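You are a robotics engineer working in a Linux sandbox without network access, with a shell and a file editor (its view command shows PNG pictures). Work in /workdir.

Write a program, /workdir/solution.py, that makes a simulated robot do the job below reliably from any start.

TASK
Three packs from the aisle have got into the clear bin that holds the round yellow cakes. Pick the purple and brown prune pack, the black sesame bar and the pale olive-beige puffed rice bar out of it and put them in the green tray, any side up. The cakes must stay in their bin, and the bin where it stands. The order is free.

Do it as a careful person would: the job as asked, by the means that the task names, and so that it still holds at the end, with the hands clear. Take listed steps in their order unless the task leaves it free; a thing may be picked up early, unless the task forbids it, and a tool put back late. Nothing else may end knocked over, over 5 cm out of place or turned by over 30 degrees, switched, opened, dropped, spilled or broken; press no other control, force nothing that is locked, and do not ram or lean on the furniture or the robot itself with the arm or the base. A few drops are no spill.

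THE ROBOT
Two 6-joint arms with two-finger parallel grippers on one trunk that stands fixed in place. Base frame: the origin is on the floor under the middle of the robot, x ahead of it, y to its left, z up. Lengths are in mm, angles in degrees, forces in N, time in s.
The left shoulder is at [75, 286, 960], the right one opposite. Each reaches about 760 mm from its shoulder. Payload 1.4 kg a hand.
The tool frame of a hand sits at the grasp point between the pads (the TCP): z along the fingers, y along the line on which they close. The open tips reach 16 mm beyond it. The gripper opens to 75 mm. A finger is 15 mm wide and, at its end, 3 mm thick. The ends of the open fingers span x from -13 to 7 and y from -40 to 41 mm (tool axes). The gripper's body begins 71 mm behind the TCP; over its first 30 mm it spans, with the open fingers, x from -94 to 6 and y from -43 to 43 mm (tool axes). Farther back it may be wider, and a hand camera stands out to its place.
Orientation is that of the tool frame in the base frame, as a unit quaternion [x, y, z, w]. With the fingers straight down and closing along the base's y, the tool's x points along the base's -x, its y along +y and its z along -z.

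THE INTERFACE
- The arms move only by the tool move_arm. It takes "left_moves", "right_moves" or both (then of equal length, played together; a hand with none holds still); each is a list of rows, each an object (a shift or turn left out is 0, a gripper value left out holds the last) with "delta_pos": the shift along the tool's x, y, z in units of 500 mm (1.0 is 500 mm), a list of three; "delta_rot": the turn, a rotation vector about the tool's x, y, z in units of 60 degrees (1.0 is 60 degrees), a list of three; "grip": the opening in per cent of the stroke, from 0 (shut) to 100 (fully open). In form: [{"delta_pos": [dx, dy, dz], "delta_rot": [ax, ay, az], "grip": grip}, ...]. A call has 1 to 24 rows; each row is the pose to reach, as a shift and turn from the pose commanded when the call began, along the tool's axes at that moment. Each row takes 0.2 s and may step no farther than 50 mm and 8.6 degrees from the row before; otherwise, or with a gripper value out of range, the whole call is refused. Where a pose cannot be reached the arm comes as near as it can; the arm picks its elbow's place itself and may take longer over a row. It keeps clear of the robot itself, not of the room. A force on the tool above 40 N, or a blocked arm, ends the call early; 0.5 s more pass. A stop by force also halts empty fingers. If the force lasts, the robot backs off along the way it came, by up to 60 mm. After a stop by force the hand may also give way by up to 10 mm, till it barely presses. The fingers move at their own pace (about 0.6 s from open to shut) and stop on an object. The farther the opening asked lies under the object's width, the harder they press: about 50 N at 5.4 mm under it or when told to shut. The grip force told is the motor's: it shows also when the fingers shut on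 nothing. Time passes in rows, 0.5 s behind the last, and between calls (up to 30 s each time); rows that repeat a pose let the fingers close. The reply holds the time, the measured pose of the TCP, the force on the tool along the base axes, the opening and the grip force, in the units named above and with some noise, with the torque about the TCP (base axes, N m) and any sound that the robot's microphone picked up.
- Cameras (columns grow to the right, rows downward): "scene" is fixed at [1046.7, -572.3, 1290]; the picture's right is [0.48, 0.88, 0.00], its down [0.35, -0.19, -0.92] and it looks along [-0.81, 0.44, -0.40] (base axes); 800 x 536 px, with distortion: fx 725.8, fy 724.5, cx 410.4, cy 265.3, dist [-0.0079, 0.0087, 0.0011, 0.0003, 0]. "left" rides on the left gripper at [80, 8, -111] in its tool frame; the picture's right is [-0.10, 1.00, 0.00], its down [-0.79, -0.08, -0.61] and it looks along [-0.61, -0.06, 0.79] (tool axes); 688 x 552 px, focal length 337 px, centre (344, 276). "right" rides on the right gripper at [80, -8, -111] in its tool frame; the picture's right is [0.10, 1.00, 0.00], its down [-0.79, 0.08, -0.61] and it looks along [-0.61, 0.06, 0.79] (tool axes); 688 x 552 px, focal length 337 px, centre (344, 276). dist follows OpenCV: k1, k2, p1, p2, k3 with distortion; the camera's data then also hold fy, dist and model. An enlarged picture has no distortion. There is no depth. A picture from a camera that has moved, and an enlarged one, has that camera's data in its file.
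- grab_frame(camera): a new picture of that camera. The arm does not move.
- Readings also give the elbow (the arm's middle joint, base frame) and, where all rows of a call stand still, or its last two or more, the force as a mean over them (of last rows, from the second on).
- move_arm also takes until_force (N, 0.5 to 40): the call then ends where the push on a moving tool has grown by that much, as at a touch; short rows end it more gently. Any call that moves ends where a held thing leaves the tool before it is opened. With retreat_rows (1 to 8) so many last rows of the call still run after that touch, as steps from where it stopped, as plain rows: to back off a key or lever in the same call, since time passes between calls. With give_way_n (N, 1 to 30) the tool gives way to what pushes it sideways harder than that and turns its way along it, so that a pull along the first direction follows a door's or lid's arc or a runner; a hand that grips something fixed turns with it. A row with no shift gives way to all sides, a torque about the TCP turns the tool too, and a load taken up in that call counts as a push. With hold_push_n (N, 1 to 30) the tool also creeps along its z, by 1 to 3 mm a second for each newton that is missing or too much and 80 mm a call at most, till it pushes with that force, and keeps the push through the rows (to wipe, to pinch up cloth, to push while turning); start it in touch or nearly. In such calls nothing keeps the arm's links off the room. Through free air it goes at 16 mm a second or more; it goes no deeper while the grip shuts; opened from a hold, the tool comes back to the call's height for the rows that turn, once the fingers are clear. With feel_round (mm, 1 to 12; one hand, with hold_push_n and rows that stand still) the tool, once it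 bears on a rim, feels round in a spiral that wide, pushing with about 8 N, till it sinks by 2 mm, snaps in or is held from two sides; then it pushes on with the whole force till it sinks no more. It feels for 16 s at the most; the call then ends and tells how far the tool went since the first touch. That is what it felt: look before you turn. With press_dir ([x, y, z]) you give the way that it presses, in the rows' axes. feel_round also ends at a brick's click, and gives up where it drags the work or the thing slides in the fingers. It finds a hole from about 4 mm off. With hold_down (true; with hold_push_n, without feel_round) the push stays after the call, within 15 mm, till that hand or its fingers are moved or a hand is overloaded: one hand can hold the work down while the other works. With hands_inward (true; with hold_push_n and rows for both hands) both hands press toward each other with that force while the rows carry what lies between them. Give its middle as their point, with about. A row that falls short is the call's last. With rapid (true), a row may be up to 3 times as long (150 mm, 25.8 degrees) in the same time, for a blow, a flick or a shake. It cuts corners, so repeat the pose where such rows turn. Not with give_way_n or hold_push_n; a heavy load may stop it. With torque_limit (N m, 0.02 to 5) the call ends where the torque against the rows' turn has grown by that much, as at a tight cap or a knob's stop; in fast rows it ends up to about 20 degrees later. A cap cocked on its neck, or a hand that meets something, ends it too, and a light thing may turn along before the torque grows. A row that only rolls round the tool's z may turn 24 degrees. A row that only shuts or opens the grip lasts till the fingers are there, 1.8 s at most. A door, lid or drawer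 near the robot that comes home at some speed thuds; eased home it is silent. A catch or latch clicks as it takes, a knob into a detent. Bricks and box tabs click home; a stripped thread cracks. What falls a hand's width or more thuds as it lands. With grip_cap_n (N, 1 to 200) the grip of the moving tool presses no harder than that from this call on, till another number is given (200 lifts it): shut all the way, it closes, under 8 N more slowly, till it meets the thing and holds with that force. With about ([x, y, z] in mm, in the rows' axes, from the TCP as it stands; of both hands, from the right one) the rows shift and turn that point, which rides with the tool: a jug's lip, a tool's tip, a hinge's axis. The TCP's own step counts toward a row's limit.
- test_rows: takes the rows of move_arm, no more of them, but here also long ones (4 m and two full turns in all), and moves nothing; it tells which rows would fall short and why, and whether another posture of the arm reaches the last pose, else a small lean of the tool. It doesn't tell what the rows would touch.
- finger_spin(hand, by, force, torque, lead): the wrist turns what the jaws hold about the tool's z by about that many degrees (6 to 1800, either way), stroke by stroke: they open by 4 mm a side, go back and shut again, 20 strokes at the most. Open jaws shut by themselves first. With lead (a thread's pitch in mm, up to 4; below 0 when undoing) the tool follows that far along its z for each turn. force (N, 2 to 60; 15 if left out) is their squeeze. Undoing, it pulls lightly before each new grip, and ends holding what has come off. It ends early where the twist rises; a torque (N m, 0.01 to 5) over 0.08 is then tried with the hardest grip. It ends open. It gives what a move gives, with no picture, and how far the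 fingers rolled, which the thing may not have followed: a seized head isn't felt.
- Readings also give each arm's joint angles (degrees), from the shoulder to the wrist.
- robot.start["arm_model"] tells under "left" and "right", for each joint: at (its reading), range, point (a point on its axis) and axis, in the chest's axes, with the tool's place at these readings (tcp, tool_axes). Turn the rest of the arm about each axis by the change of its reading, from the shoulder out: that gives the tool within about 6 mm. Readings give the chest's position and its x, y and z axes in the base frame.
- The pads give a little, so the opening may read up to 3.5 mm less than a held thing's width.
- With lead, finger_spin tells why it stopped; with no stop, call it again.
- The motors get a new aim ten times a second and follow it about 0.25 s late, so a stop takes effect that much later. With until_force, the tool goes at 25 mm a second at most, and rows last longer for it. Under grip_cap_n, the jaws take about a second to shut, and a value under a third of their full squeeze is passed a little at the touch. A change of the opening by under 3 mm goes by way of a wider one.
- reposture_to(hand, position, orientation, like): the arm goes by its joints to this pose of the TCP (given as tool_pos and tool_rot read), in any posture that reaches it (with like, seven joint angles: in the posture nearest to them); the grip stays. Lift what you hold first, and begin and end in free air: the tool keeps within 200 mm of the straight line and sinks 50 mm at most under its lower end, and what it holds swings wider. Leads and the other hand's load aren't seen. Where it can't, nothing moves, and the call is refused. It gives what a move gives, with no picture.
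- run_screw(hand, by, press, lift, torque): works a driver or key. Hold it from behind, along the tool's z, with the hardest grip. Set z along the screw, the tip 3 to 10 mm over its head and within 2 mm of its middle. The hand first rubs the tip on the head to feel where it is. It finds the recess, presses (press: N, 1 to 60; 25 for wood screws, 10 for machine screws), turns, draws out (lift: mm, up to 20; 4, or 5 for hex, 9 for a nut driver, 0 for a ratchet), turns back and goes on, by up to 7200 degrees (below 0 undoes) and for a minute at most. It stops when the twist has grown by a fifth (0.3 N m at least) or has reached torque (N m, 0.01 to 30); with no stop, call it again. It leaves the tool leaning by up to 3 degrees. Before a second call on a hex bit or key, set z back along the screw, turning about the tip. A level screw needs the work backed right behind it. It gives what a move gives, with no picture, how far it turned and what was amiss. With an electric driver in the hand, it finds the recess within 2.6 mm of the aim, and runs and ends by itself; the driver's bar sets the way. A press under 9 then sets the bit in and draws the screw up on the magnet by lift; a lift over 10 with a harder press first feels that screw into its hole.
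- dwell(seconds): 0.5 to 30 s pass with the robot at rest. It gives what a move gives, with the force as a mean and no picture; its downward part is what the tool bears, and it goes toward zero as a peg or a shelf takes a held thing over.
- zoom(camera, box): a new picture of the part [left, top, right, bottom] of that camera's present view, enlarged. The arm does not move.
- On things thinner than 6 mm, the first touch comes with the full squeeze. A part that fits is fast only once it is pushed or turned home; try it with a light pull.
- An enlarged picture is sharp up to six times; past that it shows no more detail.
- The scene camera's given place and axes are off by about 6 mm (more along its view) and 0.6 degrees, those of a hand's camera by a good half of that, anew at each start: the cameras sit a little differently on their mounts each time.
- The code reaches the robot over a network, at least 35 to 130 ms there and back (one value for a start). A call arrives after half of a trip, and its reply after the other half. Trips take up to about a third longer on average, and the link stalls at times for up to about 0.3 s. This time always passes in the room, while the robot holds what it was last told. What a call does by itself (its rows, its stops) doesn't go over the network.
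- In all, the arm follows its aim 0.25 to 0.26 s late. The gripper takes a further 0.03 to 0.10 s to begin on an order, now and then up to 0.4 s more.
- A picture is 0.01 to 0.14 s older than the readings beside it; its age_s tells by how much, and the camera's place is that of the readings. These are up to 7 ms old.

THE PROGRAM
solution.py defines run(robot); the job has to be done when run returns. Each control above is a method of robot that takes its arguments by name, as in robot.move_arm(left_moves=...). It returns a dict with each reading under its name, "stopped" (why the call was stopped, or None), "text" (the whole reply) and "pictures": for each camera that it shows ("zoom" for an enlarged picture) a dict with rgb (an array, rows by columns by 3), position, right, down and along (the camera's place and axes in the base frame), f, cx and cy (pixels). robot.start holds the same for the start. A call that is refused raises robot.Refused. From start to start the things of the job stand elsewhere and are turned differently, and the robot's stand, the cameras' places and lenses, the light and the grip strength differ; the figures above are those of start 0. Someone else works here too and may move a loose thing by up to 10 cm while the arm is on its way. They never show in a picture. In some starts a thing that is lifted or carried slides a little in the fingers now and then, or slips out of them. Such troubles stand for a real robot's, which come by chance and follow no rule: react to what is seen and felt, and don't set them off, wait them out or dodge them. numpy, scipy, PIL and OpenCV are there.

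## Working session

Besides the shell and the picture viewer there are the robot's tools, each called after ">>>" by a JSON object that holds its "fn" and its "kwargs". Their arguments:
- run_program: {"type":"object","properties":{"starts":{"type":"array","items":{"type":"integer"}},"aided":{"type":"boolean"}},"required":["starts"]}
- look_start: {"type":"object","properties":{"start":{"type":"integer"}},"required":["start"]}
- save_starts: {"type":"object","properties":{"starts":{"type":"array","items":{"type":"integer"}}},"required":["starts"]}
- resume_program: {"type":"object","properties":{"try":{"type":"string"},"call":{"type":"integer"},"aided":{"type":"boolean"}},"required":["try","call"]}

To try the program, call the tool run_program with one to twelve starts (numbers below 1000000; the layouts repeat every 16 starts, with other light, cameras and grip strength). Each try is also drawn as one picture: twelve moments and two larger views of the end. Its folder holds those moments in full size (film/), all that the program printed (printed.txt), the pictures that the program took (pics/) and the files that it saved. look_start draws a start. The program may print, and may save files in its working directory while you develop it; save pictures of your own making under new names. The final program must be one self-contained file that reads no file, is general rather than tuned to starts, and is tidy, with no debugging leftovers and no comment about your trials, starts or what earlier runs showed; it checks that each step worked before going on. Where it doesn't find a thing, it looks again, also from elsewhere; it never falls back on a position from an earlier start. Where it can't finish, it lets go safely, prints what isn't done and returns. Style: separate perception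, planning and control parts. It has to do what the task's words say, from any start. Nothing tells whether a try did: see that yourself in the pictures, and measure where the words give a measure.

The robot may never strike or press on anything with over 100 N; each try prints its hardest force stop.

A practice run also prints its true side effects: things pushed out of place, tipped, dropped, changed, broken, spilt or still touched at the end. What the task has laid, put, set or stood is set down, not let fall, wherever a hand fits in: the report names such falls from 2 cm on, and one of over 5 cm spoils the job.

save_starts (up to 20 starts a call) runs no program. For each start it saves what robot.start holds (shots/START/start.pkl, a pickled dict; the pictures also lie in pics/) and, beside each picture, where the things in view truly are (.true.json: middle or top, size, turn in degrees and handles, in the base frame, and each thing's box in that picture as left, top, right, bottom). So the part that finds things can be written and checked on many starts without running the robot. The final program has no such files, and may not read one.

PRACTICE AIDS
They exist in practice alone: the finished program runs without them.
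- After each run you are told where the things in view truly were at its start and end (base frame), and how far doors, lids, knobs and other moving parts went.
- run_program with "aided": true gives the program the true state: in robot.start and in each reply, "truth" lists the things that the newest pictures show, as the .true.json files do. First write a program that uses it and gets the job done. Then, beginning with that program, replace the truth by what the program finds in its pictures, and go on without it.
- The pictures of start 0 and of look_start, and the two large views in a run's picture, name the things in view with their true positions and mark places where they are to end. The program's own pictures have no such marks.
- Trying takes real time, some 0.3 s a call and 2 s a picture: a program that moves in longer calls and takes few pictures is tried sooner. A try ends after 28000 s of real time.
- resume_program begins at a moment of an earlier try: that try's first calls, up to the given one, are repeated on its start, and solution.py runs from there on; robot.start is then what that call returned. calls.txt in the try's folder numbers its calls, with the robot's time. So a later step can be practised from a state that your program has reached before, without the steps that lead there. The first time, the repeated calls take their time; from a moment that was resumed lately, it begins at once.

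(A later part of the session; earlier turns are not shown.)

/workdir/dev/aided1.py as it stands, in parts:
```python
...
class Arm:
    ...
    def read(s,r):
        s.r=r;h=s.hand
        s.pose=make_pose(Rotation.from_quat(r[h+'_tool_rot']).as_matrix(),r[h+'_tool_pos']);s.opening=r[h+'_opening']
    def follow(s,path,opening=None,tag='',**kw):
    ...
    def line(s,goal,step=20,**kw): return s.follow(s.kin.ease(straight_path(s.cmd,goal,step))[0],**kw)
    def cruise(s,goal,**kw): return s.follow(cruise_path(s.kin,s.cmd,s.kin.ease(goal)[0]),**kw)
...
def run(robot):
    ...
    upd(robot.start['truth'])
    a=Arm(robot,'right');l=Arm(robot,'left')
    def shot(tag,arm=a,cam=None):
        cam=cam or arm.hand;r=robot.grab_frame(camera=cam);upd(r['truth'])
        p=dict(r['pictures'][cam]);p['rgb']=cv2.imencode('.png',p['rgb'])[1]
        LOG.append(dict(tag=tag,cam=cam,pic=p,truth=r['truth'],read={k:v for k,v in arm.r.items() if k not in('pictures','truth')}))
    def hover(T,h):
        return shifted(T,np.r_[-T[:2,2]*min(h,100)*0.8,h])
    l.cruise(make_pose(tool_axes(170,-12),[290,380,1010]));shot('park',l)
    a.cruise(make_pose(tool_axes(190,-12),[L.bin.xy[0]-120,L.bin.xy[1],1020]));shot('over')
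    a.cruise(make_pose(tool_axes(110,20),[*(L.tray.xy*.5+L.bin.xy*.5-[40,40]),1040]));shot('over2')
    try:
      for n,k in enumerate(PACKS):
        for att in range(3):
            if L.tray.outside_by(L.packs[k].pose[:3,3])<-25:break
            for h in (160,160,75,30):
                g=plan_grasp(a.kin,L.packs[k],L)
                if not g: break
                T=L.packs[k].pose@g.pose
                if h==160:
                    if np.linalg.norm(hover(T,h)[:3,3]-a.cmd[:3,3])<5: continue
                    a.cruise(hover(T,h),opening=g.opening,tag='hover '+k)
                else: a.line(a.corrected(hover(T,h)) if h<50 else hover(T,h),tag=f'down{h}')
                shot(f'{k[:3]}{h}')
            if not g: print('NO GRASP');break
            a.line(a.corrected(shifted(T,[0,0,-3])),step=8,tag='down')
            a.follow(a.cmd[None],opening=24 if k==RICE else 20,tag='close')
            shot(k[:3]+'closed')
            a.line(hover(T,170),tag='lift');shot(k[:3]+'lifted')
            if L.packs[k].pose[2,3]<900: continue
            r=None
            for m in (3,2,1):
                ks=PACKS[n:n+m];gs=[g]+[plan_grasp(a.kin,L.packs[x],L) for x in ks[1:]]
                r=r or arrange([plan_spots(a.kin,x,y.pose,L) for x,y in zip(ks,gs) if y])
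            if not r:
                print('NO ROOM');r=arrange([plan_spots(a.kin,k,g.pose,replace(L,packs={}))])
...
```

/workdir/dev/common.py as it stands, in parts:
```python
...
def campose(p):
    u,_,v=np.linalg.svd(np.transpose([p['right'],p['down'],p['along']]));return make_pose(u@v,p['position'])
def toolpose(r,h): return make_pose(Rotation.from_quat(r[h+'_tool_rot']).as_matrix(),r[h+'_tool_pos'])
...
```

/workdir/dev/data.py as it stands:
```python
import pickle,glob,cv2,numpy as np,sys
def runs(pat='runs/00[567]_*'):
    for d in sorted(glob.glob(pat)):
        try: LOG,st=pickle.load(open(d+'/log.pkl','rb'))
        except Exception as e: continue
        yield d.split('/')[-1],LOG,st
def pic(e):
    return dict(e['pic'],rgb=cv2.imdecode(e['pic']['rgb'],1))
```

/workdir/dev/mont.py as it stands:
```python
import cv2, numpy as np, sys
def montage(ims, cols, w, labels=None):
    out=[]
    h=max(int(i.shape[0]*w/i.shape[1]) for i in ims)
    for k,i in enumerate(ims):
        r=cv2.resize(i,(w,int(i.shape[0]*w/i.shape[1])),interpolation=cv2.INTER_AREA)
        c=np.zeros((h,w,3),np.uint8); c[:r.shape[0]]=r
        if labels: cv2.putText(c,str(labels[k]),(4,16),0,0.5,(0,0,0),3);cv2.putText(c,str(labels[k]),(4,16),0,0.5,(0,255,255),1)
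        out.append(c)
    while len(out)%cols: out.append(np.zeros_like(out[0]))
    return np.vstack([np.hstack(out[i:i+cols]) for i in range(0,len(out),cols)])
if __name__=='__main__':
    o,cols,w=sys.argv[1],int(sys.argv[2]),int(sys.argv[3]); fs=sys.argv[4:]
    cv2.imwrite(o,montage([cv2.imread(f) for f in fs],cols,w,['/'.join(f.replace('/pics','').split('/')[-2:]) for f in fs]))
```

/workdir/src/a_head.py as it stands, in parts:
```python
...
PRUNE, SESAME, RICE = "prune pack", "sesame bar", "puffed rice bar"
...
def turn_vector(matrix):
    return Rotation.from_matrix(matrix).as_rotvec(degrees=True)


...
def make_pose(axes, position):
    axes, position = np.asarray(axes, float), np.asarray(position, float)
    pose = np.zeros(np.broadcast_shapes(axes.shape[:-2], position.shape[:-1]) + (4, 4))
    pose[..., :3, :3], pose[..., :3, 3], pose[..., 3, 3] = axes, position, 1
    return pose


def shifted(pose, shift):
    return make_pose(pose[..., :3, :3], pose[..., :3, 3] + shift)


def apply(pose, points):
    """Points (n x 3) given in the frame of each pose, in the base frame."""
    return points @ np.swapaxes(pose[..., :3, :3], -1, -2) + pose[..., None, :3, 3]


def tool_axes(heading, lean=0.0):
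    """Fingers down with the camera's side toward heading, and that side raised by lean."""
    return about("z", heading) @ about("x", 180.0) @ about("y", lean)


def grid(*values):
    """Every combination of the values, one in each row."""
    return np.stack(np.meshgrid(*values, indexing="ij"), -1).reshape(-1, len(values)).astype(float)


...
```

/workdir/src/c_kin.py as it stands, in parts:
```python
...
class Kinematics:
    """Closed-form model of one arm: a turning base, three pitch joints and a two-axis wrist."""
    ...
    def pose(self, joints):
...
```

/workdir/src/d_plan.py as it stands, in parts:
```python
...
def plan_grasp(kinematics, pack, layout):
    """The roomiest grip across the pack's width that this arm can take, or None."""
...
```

```bash
cd /workdir && export OMP_NUM_THREADS=1 OPENBLAS_NUM_THREADS=1; cat > /tmp/t.py <<'E'
exec(open('dev/common.py').read())
for d,LOG,st in runs():
    s=d
    for e in LOG:
        if e['tag'] in('pufclosed','puflifted','pufcarried','puflow'):
            o=[o for o in e['truth'] if o['name']==RICE]
            if not o: continue
            T=toolpose(e['read'],'right');s+=f" | {e['tag'][3:6]} z{T[2,3]:.0f} "+str((o[0]['centre']-T[:3,3]).round())
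    print(s)
from scipy.optimize import least_squares
out=pickle.load(open('dev/calib.pkl','rb'))
for d,(st,cs) in out.items():
    K=Kinematics(st,'right');cs=[c for c in cs.values() if c['cam']=='right' and c['score']>1]
    q=np.array([np.array(c['read']['right_joint angles'])[K.JOINTS] for c in cs]);T0=K.pose(q)
    C0=np.array([c['C0'] for c in cs]);C=np.array([c['C'] for c in cs]);mount=np.linalg.inv(T0)@C0
    P=np.array([c['piv']+grid([-70,70],[-70,70],[0]) for c in cs])
    def proj(C):
        x=apply(np.linalg.inv(C),P);return 337*x[...,:2]/x[...,2:]
    def res(p):
        return np.r_[(proj(K.pose(q+p[:6])@make_pose(np.eye(3),p[6:9])@mount)-proj(C)).ravel()/3,p[:6]/2,p[6:9]/2]
    r=least_squares(res,np.zeros(9),loss='soft_l1')
    e=np.linalg.norm(res(r.x)[:-9].reshape(len(cs),4,2)*3,axis=-1).mean(1);e0=np.linalg.norm(res(r.x*0)[:-9].reshape(len(cs),4,2)*3,axis=-1).mean(1)
    print(d,r.x.round(1),'px',e0.mean().round(1),'->',e.round().astype(int))
E
python3 /tmp/t.py
```

```text
005_start1 | clo z827 [-0.  4. -8.] | lif z993 [ -2.   7. -10.] | car z986 [ 20.  -8. -20.] | low z877 [ 17.  -9. -18.]
006_start2 | clo z828 [-1.  1. -6.] | lif z988 [-1.  4. -8.] | car z997 [ 6.  2. -8.] | low z878 [  5.   2. -10.]
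006_start3 | clo z828 [ 1.  0. -7.] | lif z991 [-1.  4. -8.] | car z990 [ 17.  -6. -25.] | low z879 [ 16.  -8. -23.]
006_start4 | clo z827 [-4.  0. -6.] | lif z992 [-5.  4. -8.] | car z990 [ -4.  -1. -13.] | low z874 [ -3.  -6. -14.]
006_start6 | clo z827 [-6.  2. -6.] | lif z988 [-6.  5. -8.] | car z998 [-9. 23. -5.] | low z879 [-12.  23.  -6.]
007_start10 | clo z828 [ 2.  3. -8.] | lif z988 [  0.   8. -12.] | car z1003 [  9. -24. -23.] | low z887 [  8. -27. -20.]
007_start11 | clo z828 [-2.  4. -9.] | lif z991 [ -4.   7. -11.] | car z999 [ 24. -18. -22.] | low z883 [ 22. -20. -20.]
007_start12 | clo z828 [-1.  2. -9.] | lif z988 [ -2.   6. -13.] | car z998 [ -6.  -4. -36.] | low z876 [ -1.  -6. -19.]
007_start13 | clo z826 [ 0.  6. -8.] | lif z994 [ -1.   9. -10.] | car z993 [ 22. -10. -24.] | low z877 [ 21. -11. -21.]
007_start5 | clo z826 [ 2.  2. -6.] | lif z991 [-0.  6. -9.] | car z998 [ -4.   4. -10.] | low z884 [ 11. -16. -17.]
007_start7 | clo z825 [-3.  1. -5.] | lif z992 [-4.  4. -7.] | car z992 [ 0.  9. -4.] | low z882 [-1. 10. -4.]
007_start8 | clo z825 [-5.  4. -6.] | lif z989 [-4.  5. -6.] | car z989 [  -1. -226. -171.] | low z880 [ -20. -230.  -62.] | clo z822 [-2. -0. -2.] | lif z831 [-3.  2. -3.] | clo z821 [-3.  2. -1.] | lif z986 [-3.  5. -2.] | car z997 [  0.   5. -10.] | low z880 [ -1.   4. -13.]
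007_start9 | clo z826 [-2.  6. -6.] | lif z991 [-4.  5. -6.] | car z994 [ 8.  4. -5.] | low z876 [ 7.  5. -4.]
005_start1 [-0.7  3.1 -3.8  3.8 -0.  -1.2  2.4 -2.5 -2.3] px 18.0 -> [ 3  8  3  2  5  2  4  2  2  1 11  1  6 10  4]
006_start2 [-0.3  0.1 -0.6  0.6 -0.5  1.9  4.5  0.9 -0.6] px 7.0 -> [2 4 1 2 2 3 1 1 2 1 1 1]
006_start3 [-1.4  0.2 -2.1  3.6 -1.7  1.8  1.  -0.6 -4.5] px 15.3 -> [4 4 2 3 5 5 2 2]
006_start4 [-0.8  1.4 -1.8  1.3 -2.3 -3.7  1.5 -0.  -1.3] px 10.5 -> [1 3 2 2 3 1 2 3 2 5 2]
006_start6 [-0.6 -1.2 -0.4 -0.9 -3.4 -3.1  0.4 -5.8  0.2] px 25.4 -> [ 6  6 10  4  6  2  6  5  5  4  5 19  4  5]
007_start10 [-1.   2.2 -2.8  3.7 -0.6  3.   1.5 -4.1 -2.5] px 22.8 -> [2 1 3 4 7 4 5 5 2 4 2 4 2 4 2]
007_start11 [-1.1  2.9 -3.4  4.4 -1.1 -4.4  4.8  1.6 -6. ] px 23.6 -> [ 2  5  3  3  5  3  3  2 14  4  3  2 11  9  2]
007_start12 [ 0.   3.7 -3.1  2.4  1.2 -0.7  0.2  2.8 -8.3] px 18.4 -> [ 1  6  4  2  2  2  6  2  6 10  3]
007_start13 [-0.7  3.9 -4.8  4.4  0.3 -0.4  3.9 -8.  -2.4] px 22.4 -> [ 2  7  3  2 11  6  3 12  2  6  1  3  9  4]
007_start5 [-0.9  1.4 -1.9  2.1 -0.4  1.7  2.8 -0.6 -0.7] px 12.1 -> [2 4 2 3 3 2 1 1 3 2 2 1 2 1 4 4]
007_start7 [ 0.1  0.1 -1.   0.3 -0.3 -1.8 -2.1  0.5 -4.5] px 8.6 -> [3 2 2 2 1 2 2 2 5 1 1 3 2 2]
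007_start8 [-0.5  0.3 -0.8 -0.1 -2.1 -1.7  2.7  1.4 -2.6] px 12.5 -> [2 3 2 3 3 1 2 1 3 7 2 4 3 2 2 2 4 3 2 2 3]
007_start9 [ 0.5  0.8 -1.6  1.2  1.  -3.   4.   0.3  0.9] px 9.2 -> [1 3 1 3 4 1 1 3 1 2 1 5 3]
```

```bash
cd /workdir && export OMP_NUM_THREADS=1 OPENBLAS_NUM_THREADS=1; cat > /tmp/t.py <<'E'
exec(open('dev/common.py').read())
res={};ims=[]
for d,LOG,st in runs():
    es=[e for e in LOG if e['cam']=='right' and e['read']['right_opening']>74]
    g=np.array([cv2.GaussianBlur(pic(e)['rgb'][200:400,:,1],(0,0),.7) for e in es]);m=np.percentile(g,85,axis=0)
    big=cv2.resize(m,None,fx=4,fy=4,interpolation=cv2.INTER_CUBIC)<115
    tips=[]
    for x0 in (215,395):
        w=big[:4*70,x0*4:(x0+70)*4];r=np.flatnonzero(w.sum(1)>6)[0];c=np.flatnonzero(w[r+10]).mean();tips.append([x0+(c+.5)/4-.5,200+r/4-.5])
    mount=np.linalg.inv(toolpose(st,'right'))@campose(pickle.load(open(f"shots/{d.split('start')[1]}/start.pkl",'rb'))['pictures']['right'])
    o=np.mean([e['read']['right_opening'] for e in es])
    from scipy.optimize import least_squares
    P=np.array([[7,-o/2-1.6,16],[7,o/2+1.6,16]])
    def f(s):
        x=(P-mount[:3,3]-s)@mount[:3,:3];return (336.6*x[:,:2]/x[:,2:]+[344,276]-tips).ravel()
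    r=least_squares(f,np.zeros(3));res[d]=r.x
    print(d,np.round(tips,1).ravel(),round(o,1),mount[:3,3].round(1),'shift',r.x.round(1),r.fun.round(1))
print(np.mean(list(res.values()),0),np.std(list(res.values()),0))
pickle.dump(res,open('dev/mount.pkl','wb'))
E
python3 /tmp/t.py
```

```text
005_start1 [253.5 227.2 437.  240.8] 75.0 [  80.5   -6.4 -110.5] shift [-0.5 -1.9  2.8] [ 0.1 -1.  -0.1  1.1]
006_start2 [252.2 237.2 430.1 251.8] 75.0 [  79.9   -8.4 -110.5] shift [6.  1.2 1.6] [ 0.  -0.2 -0.   0.2]
006_start3 [265.5 221.5 436.6 236.5] 74.9 [  77.    -6.7 -107.2] shift [  5.9  -4.4 -10.6] [-0.   0.2  0.  -0.2]
006_start4 [249.5 229.  431.9 245.5] 74.9 [  80.9   -8.4 -110.8] shift [0.4 2.2 3.2] [-0.   0.3  0.  -0.3]
006_start6 [256.8 233.2 431.2 249.5] 74.7 [  80.    -8.5 -110.6] shift [ 5.8  0.1 -1.1] [-0.1  0.6  0.1 -0.6]
007_start10 [261.8 225.  438.6 241.2] 74.8 [  80.5   -8.8 -110.6] shift [ 1.4 -1.9 -1.4] [-0.1  0.7  0.1 -0.8]
007_start11 [252.8 226.  429.6 240.5] 74.8 [  79.7   -8.2 -110.8] shift [ 3.   1.4 -1.4] [ 0.  -0.3 -0.   0.4]
007_start12 [241.6 217.2 430.9 232.8] 75.1 [  81.    -9.  -110.5] shift [-5.9  4.7  3.8] [ 0.  -0.4 -0.   0.4]
007_start13 [265.2 233.  447.6 248.2] 75.0 [  81.3   -7.6 -110.6] shift [ 0.7 -5.7  4. ] [ 0.  -0.1 -0.   0.1]
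007_start5 [252.9 231.5 432.2 247. ] 74.9 [  81.4   -8.  -110.3] shift [2.2 0.4 1.3] [-0.   0.2  0.  -0.2]
007_start7 [250.8 222.2 428.8 237.8] 74.9 [  80.6   -6.7 -110.4] shift [ 0.5  0.7 -2. ] [-0.   0.1  0.  -0.1]
007_start8 [249.8 231.  428.4 245.5] 75.0 [  81.    -8.4 -110.5] shift [2.8 2.7 0.5] [ 0.  -0.4 -0.   0.4]
007_start9 [254.9 236.5 434.6 252. ] 74.8 [  79.7   -8.4 -110.6] shift [ 5.  -0.1  3.3] [-0.   0.3  0.  -0.3]
[ 2.11 -0.06  0.31] [3.2  2.73 3.76]
```

```bash
cd /workdir && export OMP_NUM_THREADS=1 OPENBLAS_NUM_THREADS=1; cat > dev/jfit.py <<'E'
exec(open('dev/common.py').read())
from scipy.optimize import least_squares
out=pickle.load(open('dev/calib.pkl','rb'));MO=pickle.load(open('dev/mount.pkl','rb'))
for s in (0,3,7):
    st=pickle.load(open(f'shots/{s}/start.pkl','rb'));print([(np.linalg.inv(toolpose(st,h))@campose(st['pictures'][h]))[:3,3] for h in('right','left')])
J={}
for d,LOG,st in runs():
    cs=out[d][1]
    K=Kinematics(st,'right');cs=[c for c in cs.values() if c['cam']=='right' and c['score']>1]
    q=np.array([np.array(c['read']['right_joint angles'])[K.JOINTS] for c in cs]);T0=K.pose(q)
    C0=np.array([c['C0'] for c in cs]);C=np.array([c['C'] for c in cs]);mount=np.linalg.inv(T0)@C0
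    m0=(np.linalg.inv(toolpose(st,'right'))@campose(pickle.load(open(f"shots/{d.split('start')[1]}/start.pkl",'rb'))['pictures']['right']))[:3,3]+MO[d]-[80.3,-8,-110.6]-[1.5,0,0]
    P=np.array([c['piv']+grid([-70,70],[-70,70],[0]) for c in cs])
    def proj(C):
        x=apply(np.linalg.inv(C),P);return 337*x[...,:2]/x[...,2:]
    def res(p):
        return np.r_[(proj(K.pose(q+p[:6])@make_pose(np.eye(3),p[6:9])@mount)-proj(C)).ravel()/3,p[:6]/2,(p[6:9]-m0)/.3]
    r=least_squares(res,np.r_[np.zeros(6),m0],loss='soft_l1');J[d]=r.x
    e=np.linalg.norm(res(r.x)[:-9].reshape(len(cs),4,2)*3,axis=-1).mean(1)
    s=''
    for t in('pufclosed','puflow','sesclosed','pruclosed'):
        x=[x for x in LOG if x['tag']==t]
        if not x:continue
        qq=np.array(x[0]['read']['right_joint angles'])[K.JOINTS];A,B=K.pose(qq),K.pose(qq+r.x[:6]);s+=f" {t[:5]} z{A[2,3]:.0f}{(B-A)[:3,3].round().astype(int)}{turn_vector(B[:3,:3]@A[:3,:3].T).round().astype(int)}"
    print(d[9:],r.x[:6].round(1),'px',np.median(e).round(1),s)
pickle.dump(J,open('dev/jfit.pkl','wb'));print(K.sign)
E
python3 dev/jfit.py
```

```text
[array([  79.61,   -7.79, -110.56]), array([  79.85,    7.78, -111.04])]
[array([  76.99,   -6.71, -107.2 ]), array([  80.32,    8.13, -110.73])]
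[array([  80.61,   -6.7 , -110.38]), array([  80.39,    8.51, -111.37])]
1 [-0.5  2.2 -3.5  4.2  0.2 -1. ] px 4.4  pufcl z827[ 2 -4 -1][-1  2  0] puflo z877[ 2 -8 -7][-3  1  0] sescl z827[-2 -5 -4][-1  2  0] prucl z823[-2 -6 -1][-1  3  0]
2 [-0.4  0.  -0.8  0.9 -0.6  1.9] px 1.5  pufcl z827[ 4 -1  4][ 0  1 -2] puflo z878[ 2 -3  2][ 1  1 -2] sescl z822[ 2 -2  4][ 1  1 -2] prucl z831[-1 -2  2][ 1  0 -2]
3 [-1.7  1.  -2.7  3.7 -2.2  1.4] px 3.1  pufcl z828[ 6 -6  7][ 1  3 -3] puflo z879[  9 -11  -3][ 0  3 -2] sescl z822[ 4 -9  6][ 2  3 -3]
4 [-0.7  0.7 -1.6  1.6 -2.  -3.6] px 3.0  pufcl z827[1 1 5][2 0 3] puflo z874[-2 -2  5][2 1 3] sescl z820[-1  0  4][2 0 3] prucl z827[ 1 -1 -2][2 3 2]
6 [-0.1 -1.3 -0.2 -1.  -2.5 -2.7] px 6.4  pufcl z827[ 4  7 16][ 3 -3  3] puflo z879[ 0 11 14][2 0 3] sescl z827[ 3  7 18][ 3 -3  3] prucl z830[7 8 9][ 3 -1  3]
10 [-1.1  2.1 -2.7  3.7 -0.7  2.8] px 3.3  pufcl z827[ 2 -7 -5][-1  4 -4] puflo z887[ -1 -12  -8][-1  2 -4] sescl z826[ -2 -10  -7][ 0  4 -4] prucl z827[ -9 -11  -8][ 0  3 -4]
11 [-1.3  2.3 -2.9  4.3 -1.5 -4.6] px 4.0  pufcl z828[-3 -6 -2][1 2 3] puflo z883[  6 -12 -10][-5  3  3] sescl z824[-6 -9 -5][0 2 3] prucl z824[ -4 -12  -6][0 5 3]
12 [-0.2  2.8 -4.   4.   0.7 -1. ] px 4.6  pufcl z828[ 1 -3 -6][-1  2  1] puflo z876[ -2  -6 -10][-2  1  1] sescl z828[-5 -5 -9][-1  2  1] prucl z823[-3 -6 -6][-2  2  1]
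13 [-0.6  3.2 -5.   5.   0.5 -0.5] px 5.4  pufcl z826[ 6 -4 -3][-1  3  0] puflo z877[ 4 -8 -9][-3  1  0] sescl z827[ 1 -6 -6][-1  3  0] prucl z822[-2 -7 -1][-2  3  0]
5 [-0.8  1.  -1.7  2.2 -0.3  1.7] px 2.1  pufcl z826[ 4 -4  0][ 0  2 -2] puflo z884[ 3 -7 -3][ 0  1 -2] sescl z825[ 3 -6 -1][ 0  2 -2] prucl z825[-3 -7  0][ 0  1 -3]
7 [ 0.3 -0.2 -1.1  0.6  0.2 -1.6] px 2.3  pufcl z826[2 3 6][ 0 -1  2] puflo z882[0 5 8][-1 -1  1] sescl z822[1 3 6][ 0 -1  2] prucl z823[3 3 7][0 0 2]
8 [-0.4 -0.  -0.9  0.3 -1.9 -1.6] px 2.8  pufcl z825[3 3 7][ 2 -1  1] puflo z881[2 4 2][1 1 2] sescl z821[2 2 8][ 2 -1  1] prucl z825[3 2 1][2 0 1]
9 [ 0.3  0.8 -2.   1.7  0.7 -3.2] px 2.2  pufcl z826[0 1 1][-1 -1  3] puflo z876[0 3 3][-2 -1  3] sescl z824[-3  1  1][-1 -1  3] prucl z824[2 1 3][-1  1  3]
[1. 1. 1. 1. 1. 1.]
```

```bash
cd /workdir && python3 - <<'E'
s=open('dev/aided1.py').read()
i=s.index("    l.cruise(make_pose(tool_axes(170,-12)")
s=s[:i]+'''    try:
        l.cruise(make_pose(tool_axes(170,-12),[290,380,1010]));shot('park',l)
        a.cruise(make_pose(tool_axes(90,35),[500,-170,1060]));shot('over3')
        for k in (SESAME,):
            g=plan_grasp(a.kin,L.packs[k],L);T=L.packs[k].pose@g.pose
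            a.cruise(hover(T,160),opening=75);shot('ses160')
            a.line(hover(T,75));shot('ses75')
            a.line(shifted(T,[0,0,30]));shot('probe')
            for h in [*range(16,-33,-6),*range(-26,23,6)]:
                a.line(shifted(T,[0,0,h]),tag=f'h{h}');shot('probe')
            for f in (4,8):
                a.line(shifted(T,[0,0,60]));a.line(shifted(T,[0,0,30]))
                a.line(shifted(T,[0,0,-35]),step=5,tag=f'until{f}',until_force=f);shot('probe')
            a.line(shifted(T,[0,0,60]));a.line(hover(T,15))
            a.follow(np.array([a.cmd]*10),tag='push2',hold_push_n=2);shot('probe');print(a.r['text'])
            a.follow(np.array([a.cmd]*2),tag='still');shot('probe')
            a.line(hover(T,170))
    finally:
        pickle.dump((LOG,{k:v for k,v in robot.start.items() if k!='pictures'}),open('log.pkl','wb'))
'''
open('dev/aided2.py','w').write(s)
E
cat src/a_head.py src/c_kin.py src/d_plan.py dev/aided2.py > solution.py
```

```text
(no output)
```

>>> {"fn": "run_program", "kwargs": {"starts": [6,13,9], "aided": true}}

```text
start 6: the program ran to its end; ended at 48 s after 62 calls; force stops 0; side effects: none; picture: runs/008_start6/film.png
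truly, at the start (base frame, mm): prune pack middle [565.0, -160.0, 815.0], turned -90.0 degrees; returns tray middle [517.0, 148.0, 815.0], turned 103.0 degrees; sesame bar middle [569.0, -56.0, 814.0], turned -90.0 degrees; puffed rice bar middle [465.0, -65.0, 818.0], turned -90.0 degrees; egg cake pack middle [460.0, -170.0, 819.0], turned 0.0 degrees; egg yolk cake bin middle [549.0, -110.0, 862.0], turned -90.0 degrees
truly, at the end (base frame, mm): prune pack middle [564.0, -162.0, 815.0], turned -88.0 degrees; returns tray middle [517.0, 148.0, 815.0], turned 103.0 degrees; sesame bar middle [564.0, -57.0, 813.0]; puffed rice bar middle [465.0, -65.0, 818.0], turned -90.0 degrees; egg yolk cake bin middle [549.0, -110.0, 862.0], turned -90.0 degrees; egg cake pack middle [660.0, -80.0, 819.0], turned -90.0 degrees; egg cake pack middle [460.0, -170.0, 819.0], turned 0.0 degrees; ginger biscuit pack middle [689.0, 84.0, 834.0], turned -91.0 degrees; ginger biscuit pack middle [754.0, 82.0, 880.0], turned -91.0 degrees; ginger biscuit pack middle [735.0, 83.0, 834.0], turned -91.0 degrees; bayberry sachet middle [739.0, -284.0, 897.0], turned -92.0 degrees; bayberry sachet middle [716.0, -301.0, 880.0], turned 61.0 degrees; ginger biscuit pack middle [782.0, 82.0, 837.0], turned -91.0 degrees; ginger biscuit pack middle [706.0, 189.0, 878.0], turned -88.0 degrees; bayberry sachet middle [713.0, -316.0, 846.0], turned -149.0 degrees; ginger biscuit pack middle [691.0, 190.0, 833.0], turned -91.0 degrees

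start 13: the program ran to its end; ended at 44 s after 62 calls; force stops 0; side effects: none; picture: runs/008_start13/film.png
truly, at the start (base frame, mm): prune pack middle [515.0, -210.0, 815.0], turned -90.0 degrees; returns tray middle [449.0, 204.0, 815.0], turned 7.0 degrees; sesame bar middle [519.0, -106.0, 814.0], turned -90.0 degrees; puffed rice bar middle [415.0, -115.0, 818.0], turned -90.0 degrees; egg cake pack middle [410.0, -220.0, 819.0], turned 0.0 degrees; egg yolk cake bin middle [499.0, -160.0, 862.0], turned -90.0 degrees; ginger biscuit pack middle [639.0, 34.0, 834.0], turned -91.0 degrees; ginger biscuit pack middle [656.0, 139.0, 878.0], turned -88.0 degrees; ginger biscuit pack middle [641.0, 140.0, 833.0], turned -91.0 degrees; bayberry sachet middle [640.0, -462.0, 849.0], turned 173.0 degrees
truly, at the end (base frame, mm): prune pack middle [515.0, -210.0, 815.0], turned -90.0 degrees; returns tray middle [449.0, 204.0, 815.0], turned 7.0 degrees; sesame bar middle [519.0, -106.0, 814.0], turned -90.0 degrees; puffed rice bar middle [415.0, -115.0, 818.0], turned -90.0 degrees; egg yolk cake bin middle [499.0, -160.0, 862.0], turned -90.0 degrees; egg cake pack middle [613.0, -128.0, 819.0]; egg cake pack middle [410.0, -220.0, 819.0], turned 0.0 degrees; ginger biscuit pack middle [639.0, 34.0, 834.0], turned -91.0 degrees; ginger biscuit pack middle [704.0, 32.0, 880.0], turned -91.0 degrees; ginger biscuit pack middle [685.0, 33.0, 834.0], turned -91.0 degrees; bayberry sachet middle [689.0, -334.0, 897.0], turned -92.0 degrees; bayberry sachet middle [666.0, -351.0, 880.0], turned 61.0 degrees; ginger biscuit pack middle [732.0, 32.0, 837.0], turned -91.0 degrees; bayberry sachet middle [663.0, -366.0, 846.0], turned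 -149.0 degrees; bayberry sachet middle [701.0, -349.0, 858.0], turned 82.0 degrees; bayberry sachet middle [669.0, -348.0, 813.0], turned 68.0 degrees

start 9: the program ran to its end; ended at 39 s after 61 calls; force stops 0; side effects: none; picture: runs/008_start9/film.png
truly, at the start (base frame, mm): prune pack middle [565.0, -210.0, 815.0], turned -90.0 degrees; returns tray middle [483.0, 108.0, 815.0], turned 170.0 degrees; sesame bar middle [569.0, -106.0, 814.0], turned -90.0 degrees; puffed rice bar middle [465.0, -115.0, 818.0], turned -90.0 degrees; egg cake pack middle [460.0, -220.0, 819.0], turned 0.0 degrees; egg yolk cake bin middle [549.0, -160.0, 862.0], turned -90.0 degrees; egg cake pack middle [660.0, -130.0, 819.0], turned -90.0 degrees; matcha wafer pack middle [690.0, 275.0, 831.0], turned -89.0 degrees; matcha wafer pack middle [685.0, 381.0, 830.0], turned -89.0 degrees; matcha wafer pack middle [706.0, 374.0, 869.0], turned -96.0 degrees; bayberry sachet middle [716.0, -351.0, 880.0], turned 61.0 degrees
truly, at the end (base frame, mm): prune pack middle [565.0, -210.0, 815.0], turned -90.0 degrees; returns tray middle [483.0, 108.0, 815.0], turned 170.0 degrees; sesame bar middle [569.0, -106.0, 814.0], turned -90.0 degrees; puffed rice bar middle [465.0, -115.0, 818.0], turned -90.0 degrees; egg yolk cake bin middle [549.0, -160.0, 862.0], turned -90.0 degrees; egg cake pack middle [660.0, -130.0, 819.0], turned -90.0 degrees; egg cake pack middle [460.0, -220.0, 819.0], turned 0.0 degrees; ginger biscuit pack middle [689.0, 34.0, 834.0], turned -91.0 degrees; ginger biscuit pack middle [754.0, 32.0, 880.0], turned -91.0 degrees; ginger biscuit pack middle [735.0, 33.0, 834.0], turned -91.0 degrees; bayberry sachet middle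 [739.0, -334.0, 897.0], turned -92.0 degrees; bayberry sachet middle [716.0, -351.0, 880.0], turned 61.0 degrees; ginger biscuit pack middle [782.0, 32.0, 837.0], turned -91.0 degrees; bayberry sachet middle [713.0, -366.0, 846.0], turned -149.0 degrees; ginger biscuit pack middle [706.0, 139.0, 878.0], turned -88.0 degrees; bayberry sachet middle [719.0, -348.0, 813.0], turned 68.0 degrees
```

```bash
cd /workdir && for s in 6 13 9; do echo == $s; grep -E '^[0-9]' runs/008_start$s/out.txt | tail -n +5 | sed 's/ op 7.*[0-9] / /' | tr -s ' '| cut -c1-200; done; grep -vE '^[0-9]' runs/008_start6/out.txt | grep -vE '^(left|right|chest)' ; grep -h -A0 -E 'until|push' runs/008_start9/out.txt
```

```text
== 6
12.5 r [568.6 -81.5 901.1] err [-0.4 -1.4 2.1] f [8.3, 1.3, 1.4] 
13.9 r [567.9 -59.9 860.1] err [-1.1 -0.3 6.1] f [-12.9, -3.0, -0.4] 
14.9 r h16 [569.4 -58.6 848.5] err [0.4 1. 8.5] f [-2.9, -1.6, 1.1] 
15.9 r h10 [568. -59.6 831.4] err [-1. 0. -2.6] f [0.3, -0.6, -0.6] 
16.9 r h4 [568.7 -59.4 827.7] err [-0.3 0.2 -0.3] f [6.0, 0.9, -0.6] 
17.9 r h-2 [568.6 -59.6 824.5] err [-0.4 0. 2.5] f [-3.0, -1.2, 0.6] 
19.0 r h-8 [569.9 -59.1 823.3] err [0.9 0.5 7.3] f [-4.2, -0.9, 1.1] 
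20.0 r h-14 [570.5 -59.9 819.1] err [ 1.5 -0.3 9.1] f [-2.5, -1.6, 0.5] 
21.0 r h-20 [569.5 -59.7 819.1] err [ 0.5 -0.1 15.1] f [1.5, -0.4, 3.4] 
22.0 r h-26 [569.6 -59.2 818.7] err [ 0.6 0.4 20.7] f [-4.9, -1.6, 4.3] 
23.0 r h-32 [569.9 -58.8 818.5] err [ 0.9 0.8 26.5] f [2.4, -1.7, 7.1] 
24.0 r h-26 [570.6 -58.6 818.3] err [ 1.6 1. 20.3] f [-5.6, -2.1, 5.6] 
25.0 r h-20 [570.6 -58.6 818.5] err [ 1.6 1. 14.5] f [-3.9, -1.3, 3.0] 
26.0 r h-14 [570.5 -58.5 818.7] err [1.5 1.1 8.7] f [-1.0, -1.4, 1.5] 
27.0 r h-8 [570.5 -59.2 819.3] err [1.5 0.4 3.3] f [-3.8, -1.6, -1.3] 
28.1 r h-2 [568.1 -60.5 819.4] err [-0.9 -0.9 -2.6] f [5.5, 0.4, -0.7] 
29.1 r h4 [566.4 -61.3 819.3] err [-2.6 -1.7 -8.7] f [1.6, -0.5, -1.0] 
30.1 r h10 [566.8 -61.5 824.5] err [-2.2 -1.9 -9.5] f [9.9, 2.1, -2.3] 
31.1 r h16 [565.8 -61.8 830.4] err [-3.2 -2.2 -9.6] f [-2.0, -1.6, -1.4] 
32.1 r h22 [567.1 -61.8 834.9] err [ -1.9 -2.2 -11.1] f [-0.1, -0.4, -1.2] 
33.5 r [569.8 -60.4 875.9] err [ 0.8 -0.8 -8.1] f [13.7, 3.3, -0.4] 
34.6 r [568.8 -60.8 856.7] err [-0.2 -1.2 2.7] f [1.2, -0.3, 0.6] 
35.6 r until4 [569.8 -61. 858.1] err [ 0.8 -1.4 69.1] f [0.9, -0.3, 0.3] (right hand): the force on the tool changed by as much as was asked; the commanded pose now lies on the row's line, as far alon
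36.8 r [567.2 -60.4 877.7] err [-1.8 -0.8 -6.3] f [2.4, 0.3, -0.6] 
38.0 r [569.1 -59.4 860.5] err [0.1 0.2 6.5] f [-7.1, -1.8, 1.4] 
39.1 r until8 [569.4 -59.3 859.2] err [ 0.4 0.3 70.2] f [8.1, 1.4, 1.7] (right hand): the force on the tool changed by as much as was asked; the commanded pose now lies on the row's line, as far along
40.3 r [566.8 -59.7 870.5] err [ -2.2 -0.1 -13.5] f [-2.0, -0.2, -1.0] 
41.6 r [566. -61.7 849.6] err [-3. 2. 10.6] f [-8.3, -1.8, 0.6] 
44.2 r push2 [567.4 -53.9 818.8] err [ -1.6 9.8 -20.2] f [0.5, -1.3, 2.4] 
45.4 r still [567.4 -53.9 818.7] err [ -1.6 9.8 -20.3] f [-0.2, -0.3, 3.0] 
47.8 r [568.7 -70.6 956.1] err [ -0.3 16.4 -37.9] f [13.9, 2.7, 2.8] 
== 13
11.8 r [ 520.5 -131.1 900.7] err [ 1.5 -1. 1.7] f [4.1, -0.3, 1.3] 
13.0 r [ 521. -109.4 861. ] err [2. 0.2 7. ] f [-0.1, -0.6, 1.5] 
13.9 r h16 [ 520.9 -109.9 846.2] err [ 1.9 -0.3 6.2] f [-1.0, 0.2, 2.0] 
14.7 r h10 [ 520. -110.2 840.9] err [ 1. -0.6 6.9] f [-2.5, -1.0, 0.0] 
15.5 r h4 [ 521.2 -109.7 835.9] err [ 2.2 -0.1 7.9] f [-2.5, -0.4, 1.2] 
16.4 r h-2 [ 521.7 -110.3 829.4] err [ 2.7 -0.7 7.4] f [4.9, 1.3, 1.5] 
17.2 r h-8 [ 522.4 -109.2 827.7] err [ 3.4 0.4 11.7] f [-1.7, -0.4, 3.2] 
18.1 r h-14 [ 523.5 -109.2 827.2] err [ 4.5 0.4 17.2] f [1.4, -0.4, 5.9] 
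18.9 r h-20 [ 525.4 -108.1 826.3] err [ 6.4 1.5 22.3] f [0.6, 0.0, 5.7] 
19.8 r h-26 [ 526.6 -106.9 826. ] err [ 7.6 2.7 28. ] f [-1.8, -0.8, 6.2] 
20.8 r h-32 [ 529. -105.9 824.9] err [10. 3.7 32.9] f [-4.1, -2.0, 10.1] 
21.6 r h-26 [ 529. -106. 825.4] err [10. 3.6 27.4] f [-1.6, -1.3, 6.3] 
22.4 r h-20 [ 528.7 -106.2 825.8] err [ 9.7 3.4 21.8] f [-5.9, -2.5, 5.3] 
23.3 r h-14 [ 528.6 -106.3 826.6] err [ 9.6 3.3 16.6] f [-2.7, -0.2, 2.4] 
24.1 r h-8 [ 527.9 -106.6 827.2] err [ 8.9 3. 11.2] f [1.6, -0.2, 1.5] 
24.9 r h-2 [ 526.1 -107.4 827.6] err [7.1 2.2 5.6] f [-2.8, -1.5, 0.4] 
25.8 r h4 [ 524.2 -108.2 828.2] err [5.2 1.4 0.2] f [-5.4, -2.0, 0.0] 
26.6 r h10 [ 521.2 -109.2 829.2] err [ 2.2 0.4 -4.8] f [0.2, -0.3, -1.0] 
27.5 r h16 [ 515.7 -110.5 830.6] err [-3.3 -0.9 -9.4] f [-1.1, -0.6, -3.5] 
28.3 r h22 [ 515.1 -110.3 837.1] err [-3.9 -0.7 -8.9] f [-0.1, 0.7, -2.1] 
29.3 r [ 514.9 -110.7 875.3] err [-4.1 -1.1 -8.7] f [-2.6, -0.9, -2.6] 
30.3 r [ 519.2 -108.1 861.2] err [0.2 1.5 7.2] f [5.5, 0.0, 0.7] 
31.2 r until4 [ 516.8 -108.8 860.4] err [-2.2 0.8 71.4] f [-2.1, -0.1, -0.9] (right hand): the force on the tool changed by as much as was asked; the commanded pose now lies on the row's line, as far 
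32.2 r [ 519.7 -110. 884.1] err [ 0.7 -0.4 0.1] f [-4.7, -1.1, -1.4] 
33.2 r [ 524. -109.3 861.1] err [5. 0.3 7.1] f [0.4, -0.1, 1.3] 
36.2 r until8 [ 525.5 -108.8 828.6] err [ 6.5 0.8 39.6] f [0.6, -0.7, 1.2] (right hand): the force on the tool changed by as much as was asked; the commanded pose now lies on the row's line, as far al
37.4 r [ 519.9 -109.9 877.9] err [ 0.9 -0.3 -6.1] f [-6.7, -2.0, -0.4] 
38.6 r [ 521.5 -112.3 846. ] err [2.5 1.4 7. ] f [-7.3, -0.3, 0.9] 
41.1 r push2 [ 523.7 -107.6 827.8] err [ 4.7 6.1 -11.2] f [-1.1, -1.4, 3.2] 
42.1 r still [ 523.7 -107.5 827.8] err [ 4.7 6.2 -11.2] f [-1.1, -1.8, 3.2] 
44.4 r [ 519.9 -127.8 963.3] err [ 0.9 9.2 -30.7] f [11.5, 2.0, 1.5] 
== 9
9.5 r [ 568.9 -111.5 862.1] err [-0.1 -1.9 8.1] f [-10.5, -1.6, 0.3] 
10.4 r h16 [ 571. -111.4 849.2] err [ 2. -1.8 9.2] f [-3.4, -1.5, 1.6] 
11.2 r h10 [ 570.6 -111.4 841.1] err [ 1.6 -1.8 7.1] f [-6.0, -1.0, 0.3] 
12.2 r h4 [ 570.8 -111.1 835.6] err [ 1.8 -1.5 7.6] f [7.4, 0.1, 1.5] 
13.0 r h-2 [ 570.7 -110. 830.7] err [ 1.7 -0.4 8.7] f [5.4, 0.0, 0.3] 
13.8 r h-8 [ 570.6 -109.2 825.4] err [1.6 0.4 9.4] f [0.7, -0.2, 2.2] 
14.7 r h-14 [ 570.7 -109.3 825. ] err [ 1.7 0.3 15. ] f [6.1, -0.5, 4.8] 
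15.6 r h-20 [ 570.8 -109.5 824.4] err [ 1.8 0.1 20.4] f [-1.1, -1.3, 5.4] 
16.4 r h-26 [ 570.8 -109.5 824. ] err [ 1.8 0.1 26. ] f [2.3, -1.3, 8.3] 
17.3 r h-32 [ 570.9 -110.1 823.7] err [ 1.9 -0.5 31.7] f [6.1, -2.1, 8.5] 
18.1 r h-26 [ 570.9 -110.2 824. ] err [ 1.9 -0.6 26. ] f [3.1, -1.7, 7.6] 
19.0 r h-20 [ 570.8 -110.2 824.3] err [ 1.8 -0.6 20.3] f [-4.6, -1.9, 3.9] 
19.8 r h-14 [ 570.7 -110.1 824.6] err [ 1.7 -0.5 14.6] f [-2.4, -1.9, 3.5] 
20.7 r h-8 [ 570.7 -109.9 825.3] err [ 1.7 -0.3 9.3] f [3.9, -0.6, 2.4] 
21.5 r h-2 [ 568.1 -110. 825.7] err [-0.9 -0.4 3.7] f [-7.8, -1.4, -0.4] 
22.4 r h4 [ 568.5 -110. 830.5] err [-0.5 -0.4 2.5] f [-0.9, -0.4, -1.0] 
23.2 r h10 [ 568. -109.9 834.6] err [-1. -0.3 0.6] f [-2.0, -0.2, -0.6] 
24.1 r h16 [ 567.7 -109.4 839.2] err [-1.3 0.2 -0.8] f [-3.2, -0.9, -0.7] 
25.0 r h22 [ 568.1 -109.3 846.3] err [-0.9 0.3 0.3] f [-12.4, -1.8, 0.0] 
26.1 r [ 567.8 -109.8 875.1] err [-1.2 -0.2 -8.9] f [12.3, 1.4, 0.3] 
27.0 r [ 572.4 -109.2 866. ] err [ 3.4 0.4 12. ] f [-0.2, 0.7, 3.1] 
28.0 r until4 [ 569.6 -109.3 866.8] err [ 0.6 0.3 77.8] f [-8.3, -1.1, -0.4] (right hand): the force on the tool changed by as much as was asked; the commanded pose now lies on the row's line, as far 
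28.8 r [ 567.8 -110.2 877.6] err [-1.2 -0.6 -6.4] f [-1.7, 0.2, -1.4] 
29.9 r [ 570.2 -109.5 862.8] err [1.2 0.1 8.8] f [5.0, 1.3, 1.9] 
30.8 r until8 [ 566.9 -109.9 858.9] err [-2.1 -0.3 69.9] f [-6.9, -1.2, -1.0] (right hand): the force on the tool changed by as much as was asked; the commanded pose now lies on the row's line, as far
32.0 r [ 568.6 -109.5 875.8] err [-0.4 0.1 -8.2] f [-7.2, -1.6, -2.2] 
33.1 r [ 570.7 -111.9 844.8] err [1.7 1.8 5.8] f [3.3, 0.1, 1.6] 
35.7 r push2 [ 572.6 -105.3 824.8] err [ 3.6 8.4 -14.2] f [5.8, -0.4, 3.9] 
36.7 r still [ 572.6 -105.4 824.9] err [ 3.6 8.3 -14.1] f [5.8, -1.1, 3.1] 
39.1 r [ 570.3 -125.3 959.6] err [ 1.3 11.7 -34.4] f [12.0, 0.8, 2.3] 
t: 44.2
28.0 r until4 [ 569.6 -109.3  866.8] err [ 0.6  0.3 77.8] f [-8.3, -1.1, -0.4] op 75.1 0.1 stopped in row 2 (right hand): the force on the tool changed by as much as was asked; the commanded pose now lies on the row's line, as far along as the tool got ["stopped in row 2 (right hand): the force on the tool changed by as much as was asked; the commanded pose now lies on the row's line, as far along as the tool got"]
--
30.8 r until8 [ 566.9 -109.9  858.9] err [-2.1 -0.3 69.9] f [-6.9, -1.2, -1.0] op 75.1 0.0 stopped in row 2 (right hand): the force on the tool changed by as much as was asked; the commanded pose now lies on the row's line, as far along as the tool got ["stopped in row 2 (right hand): the force on the tool changed by as much as was asked; the commanded pose now lies on the row's line, as far along as the tool got"]
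--
35.7 r push2 [ 572.6 -105.3  824.8] err [  3.6   8.4 -14.2] f [5.8, -0.4, 3.9] op 75.1 0.1  
```

```bash
cd /workdir && cat > /tmp/t.py <<'E'
exec(open('dev/common.py').read())
ims=[];lab=[]
for d,LOG,st in runs('runs/008*'):
    for i in (1,4,11,-1):
        e=LOG[i];ims.append(pic(e)['rgb'][:430,:,::-1].copy());lab.append(f"{d} {e['read']['right_tool_pos']}")
cv2.imwrite('pics/m.jpg',montage(ims,4,480,lab))
E
python3 /tmp/t.py
```

```text
(no output)
```

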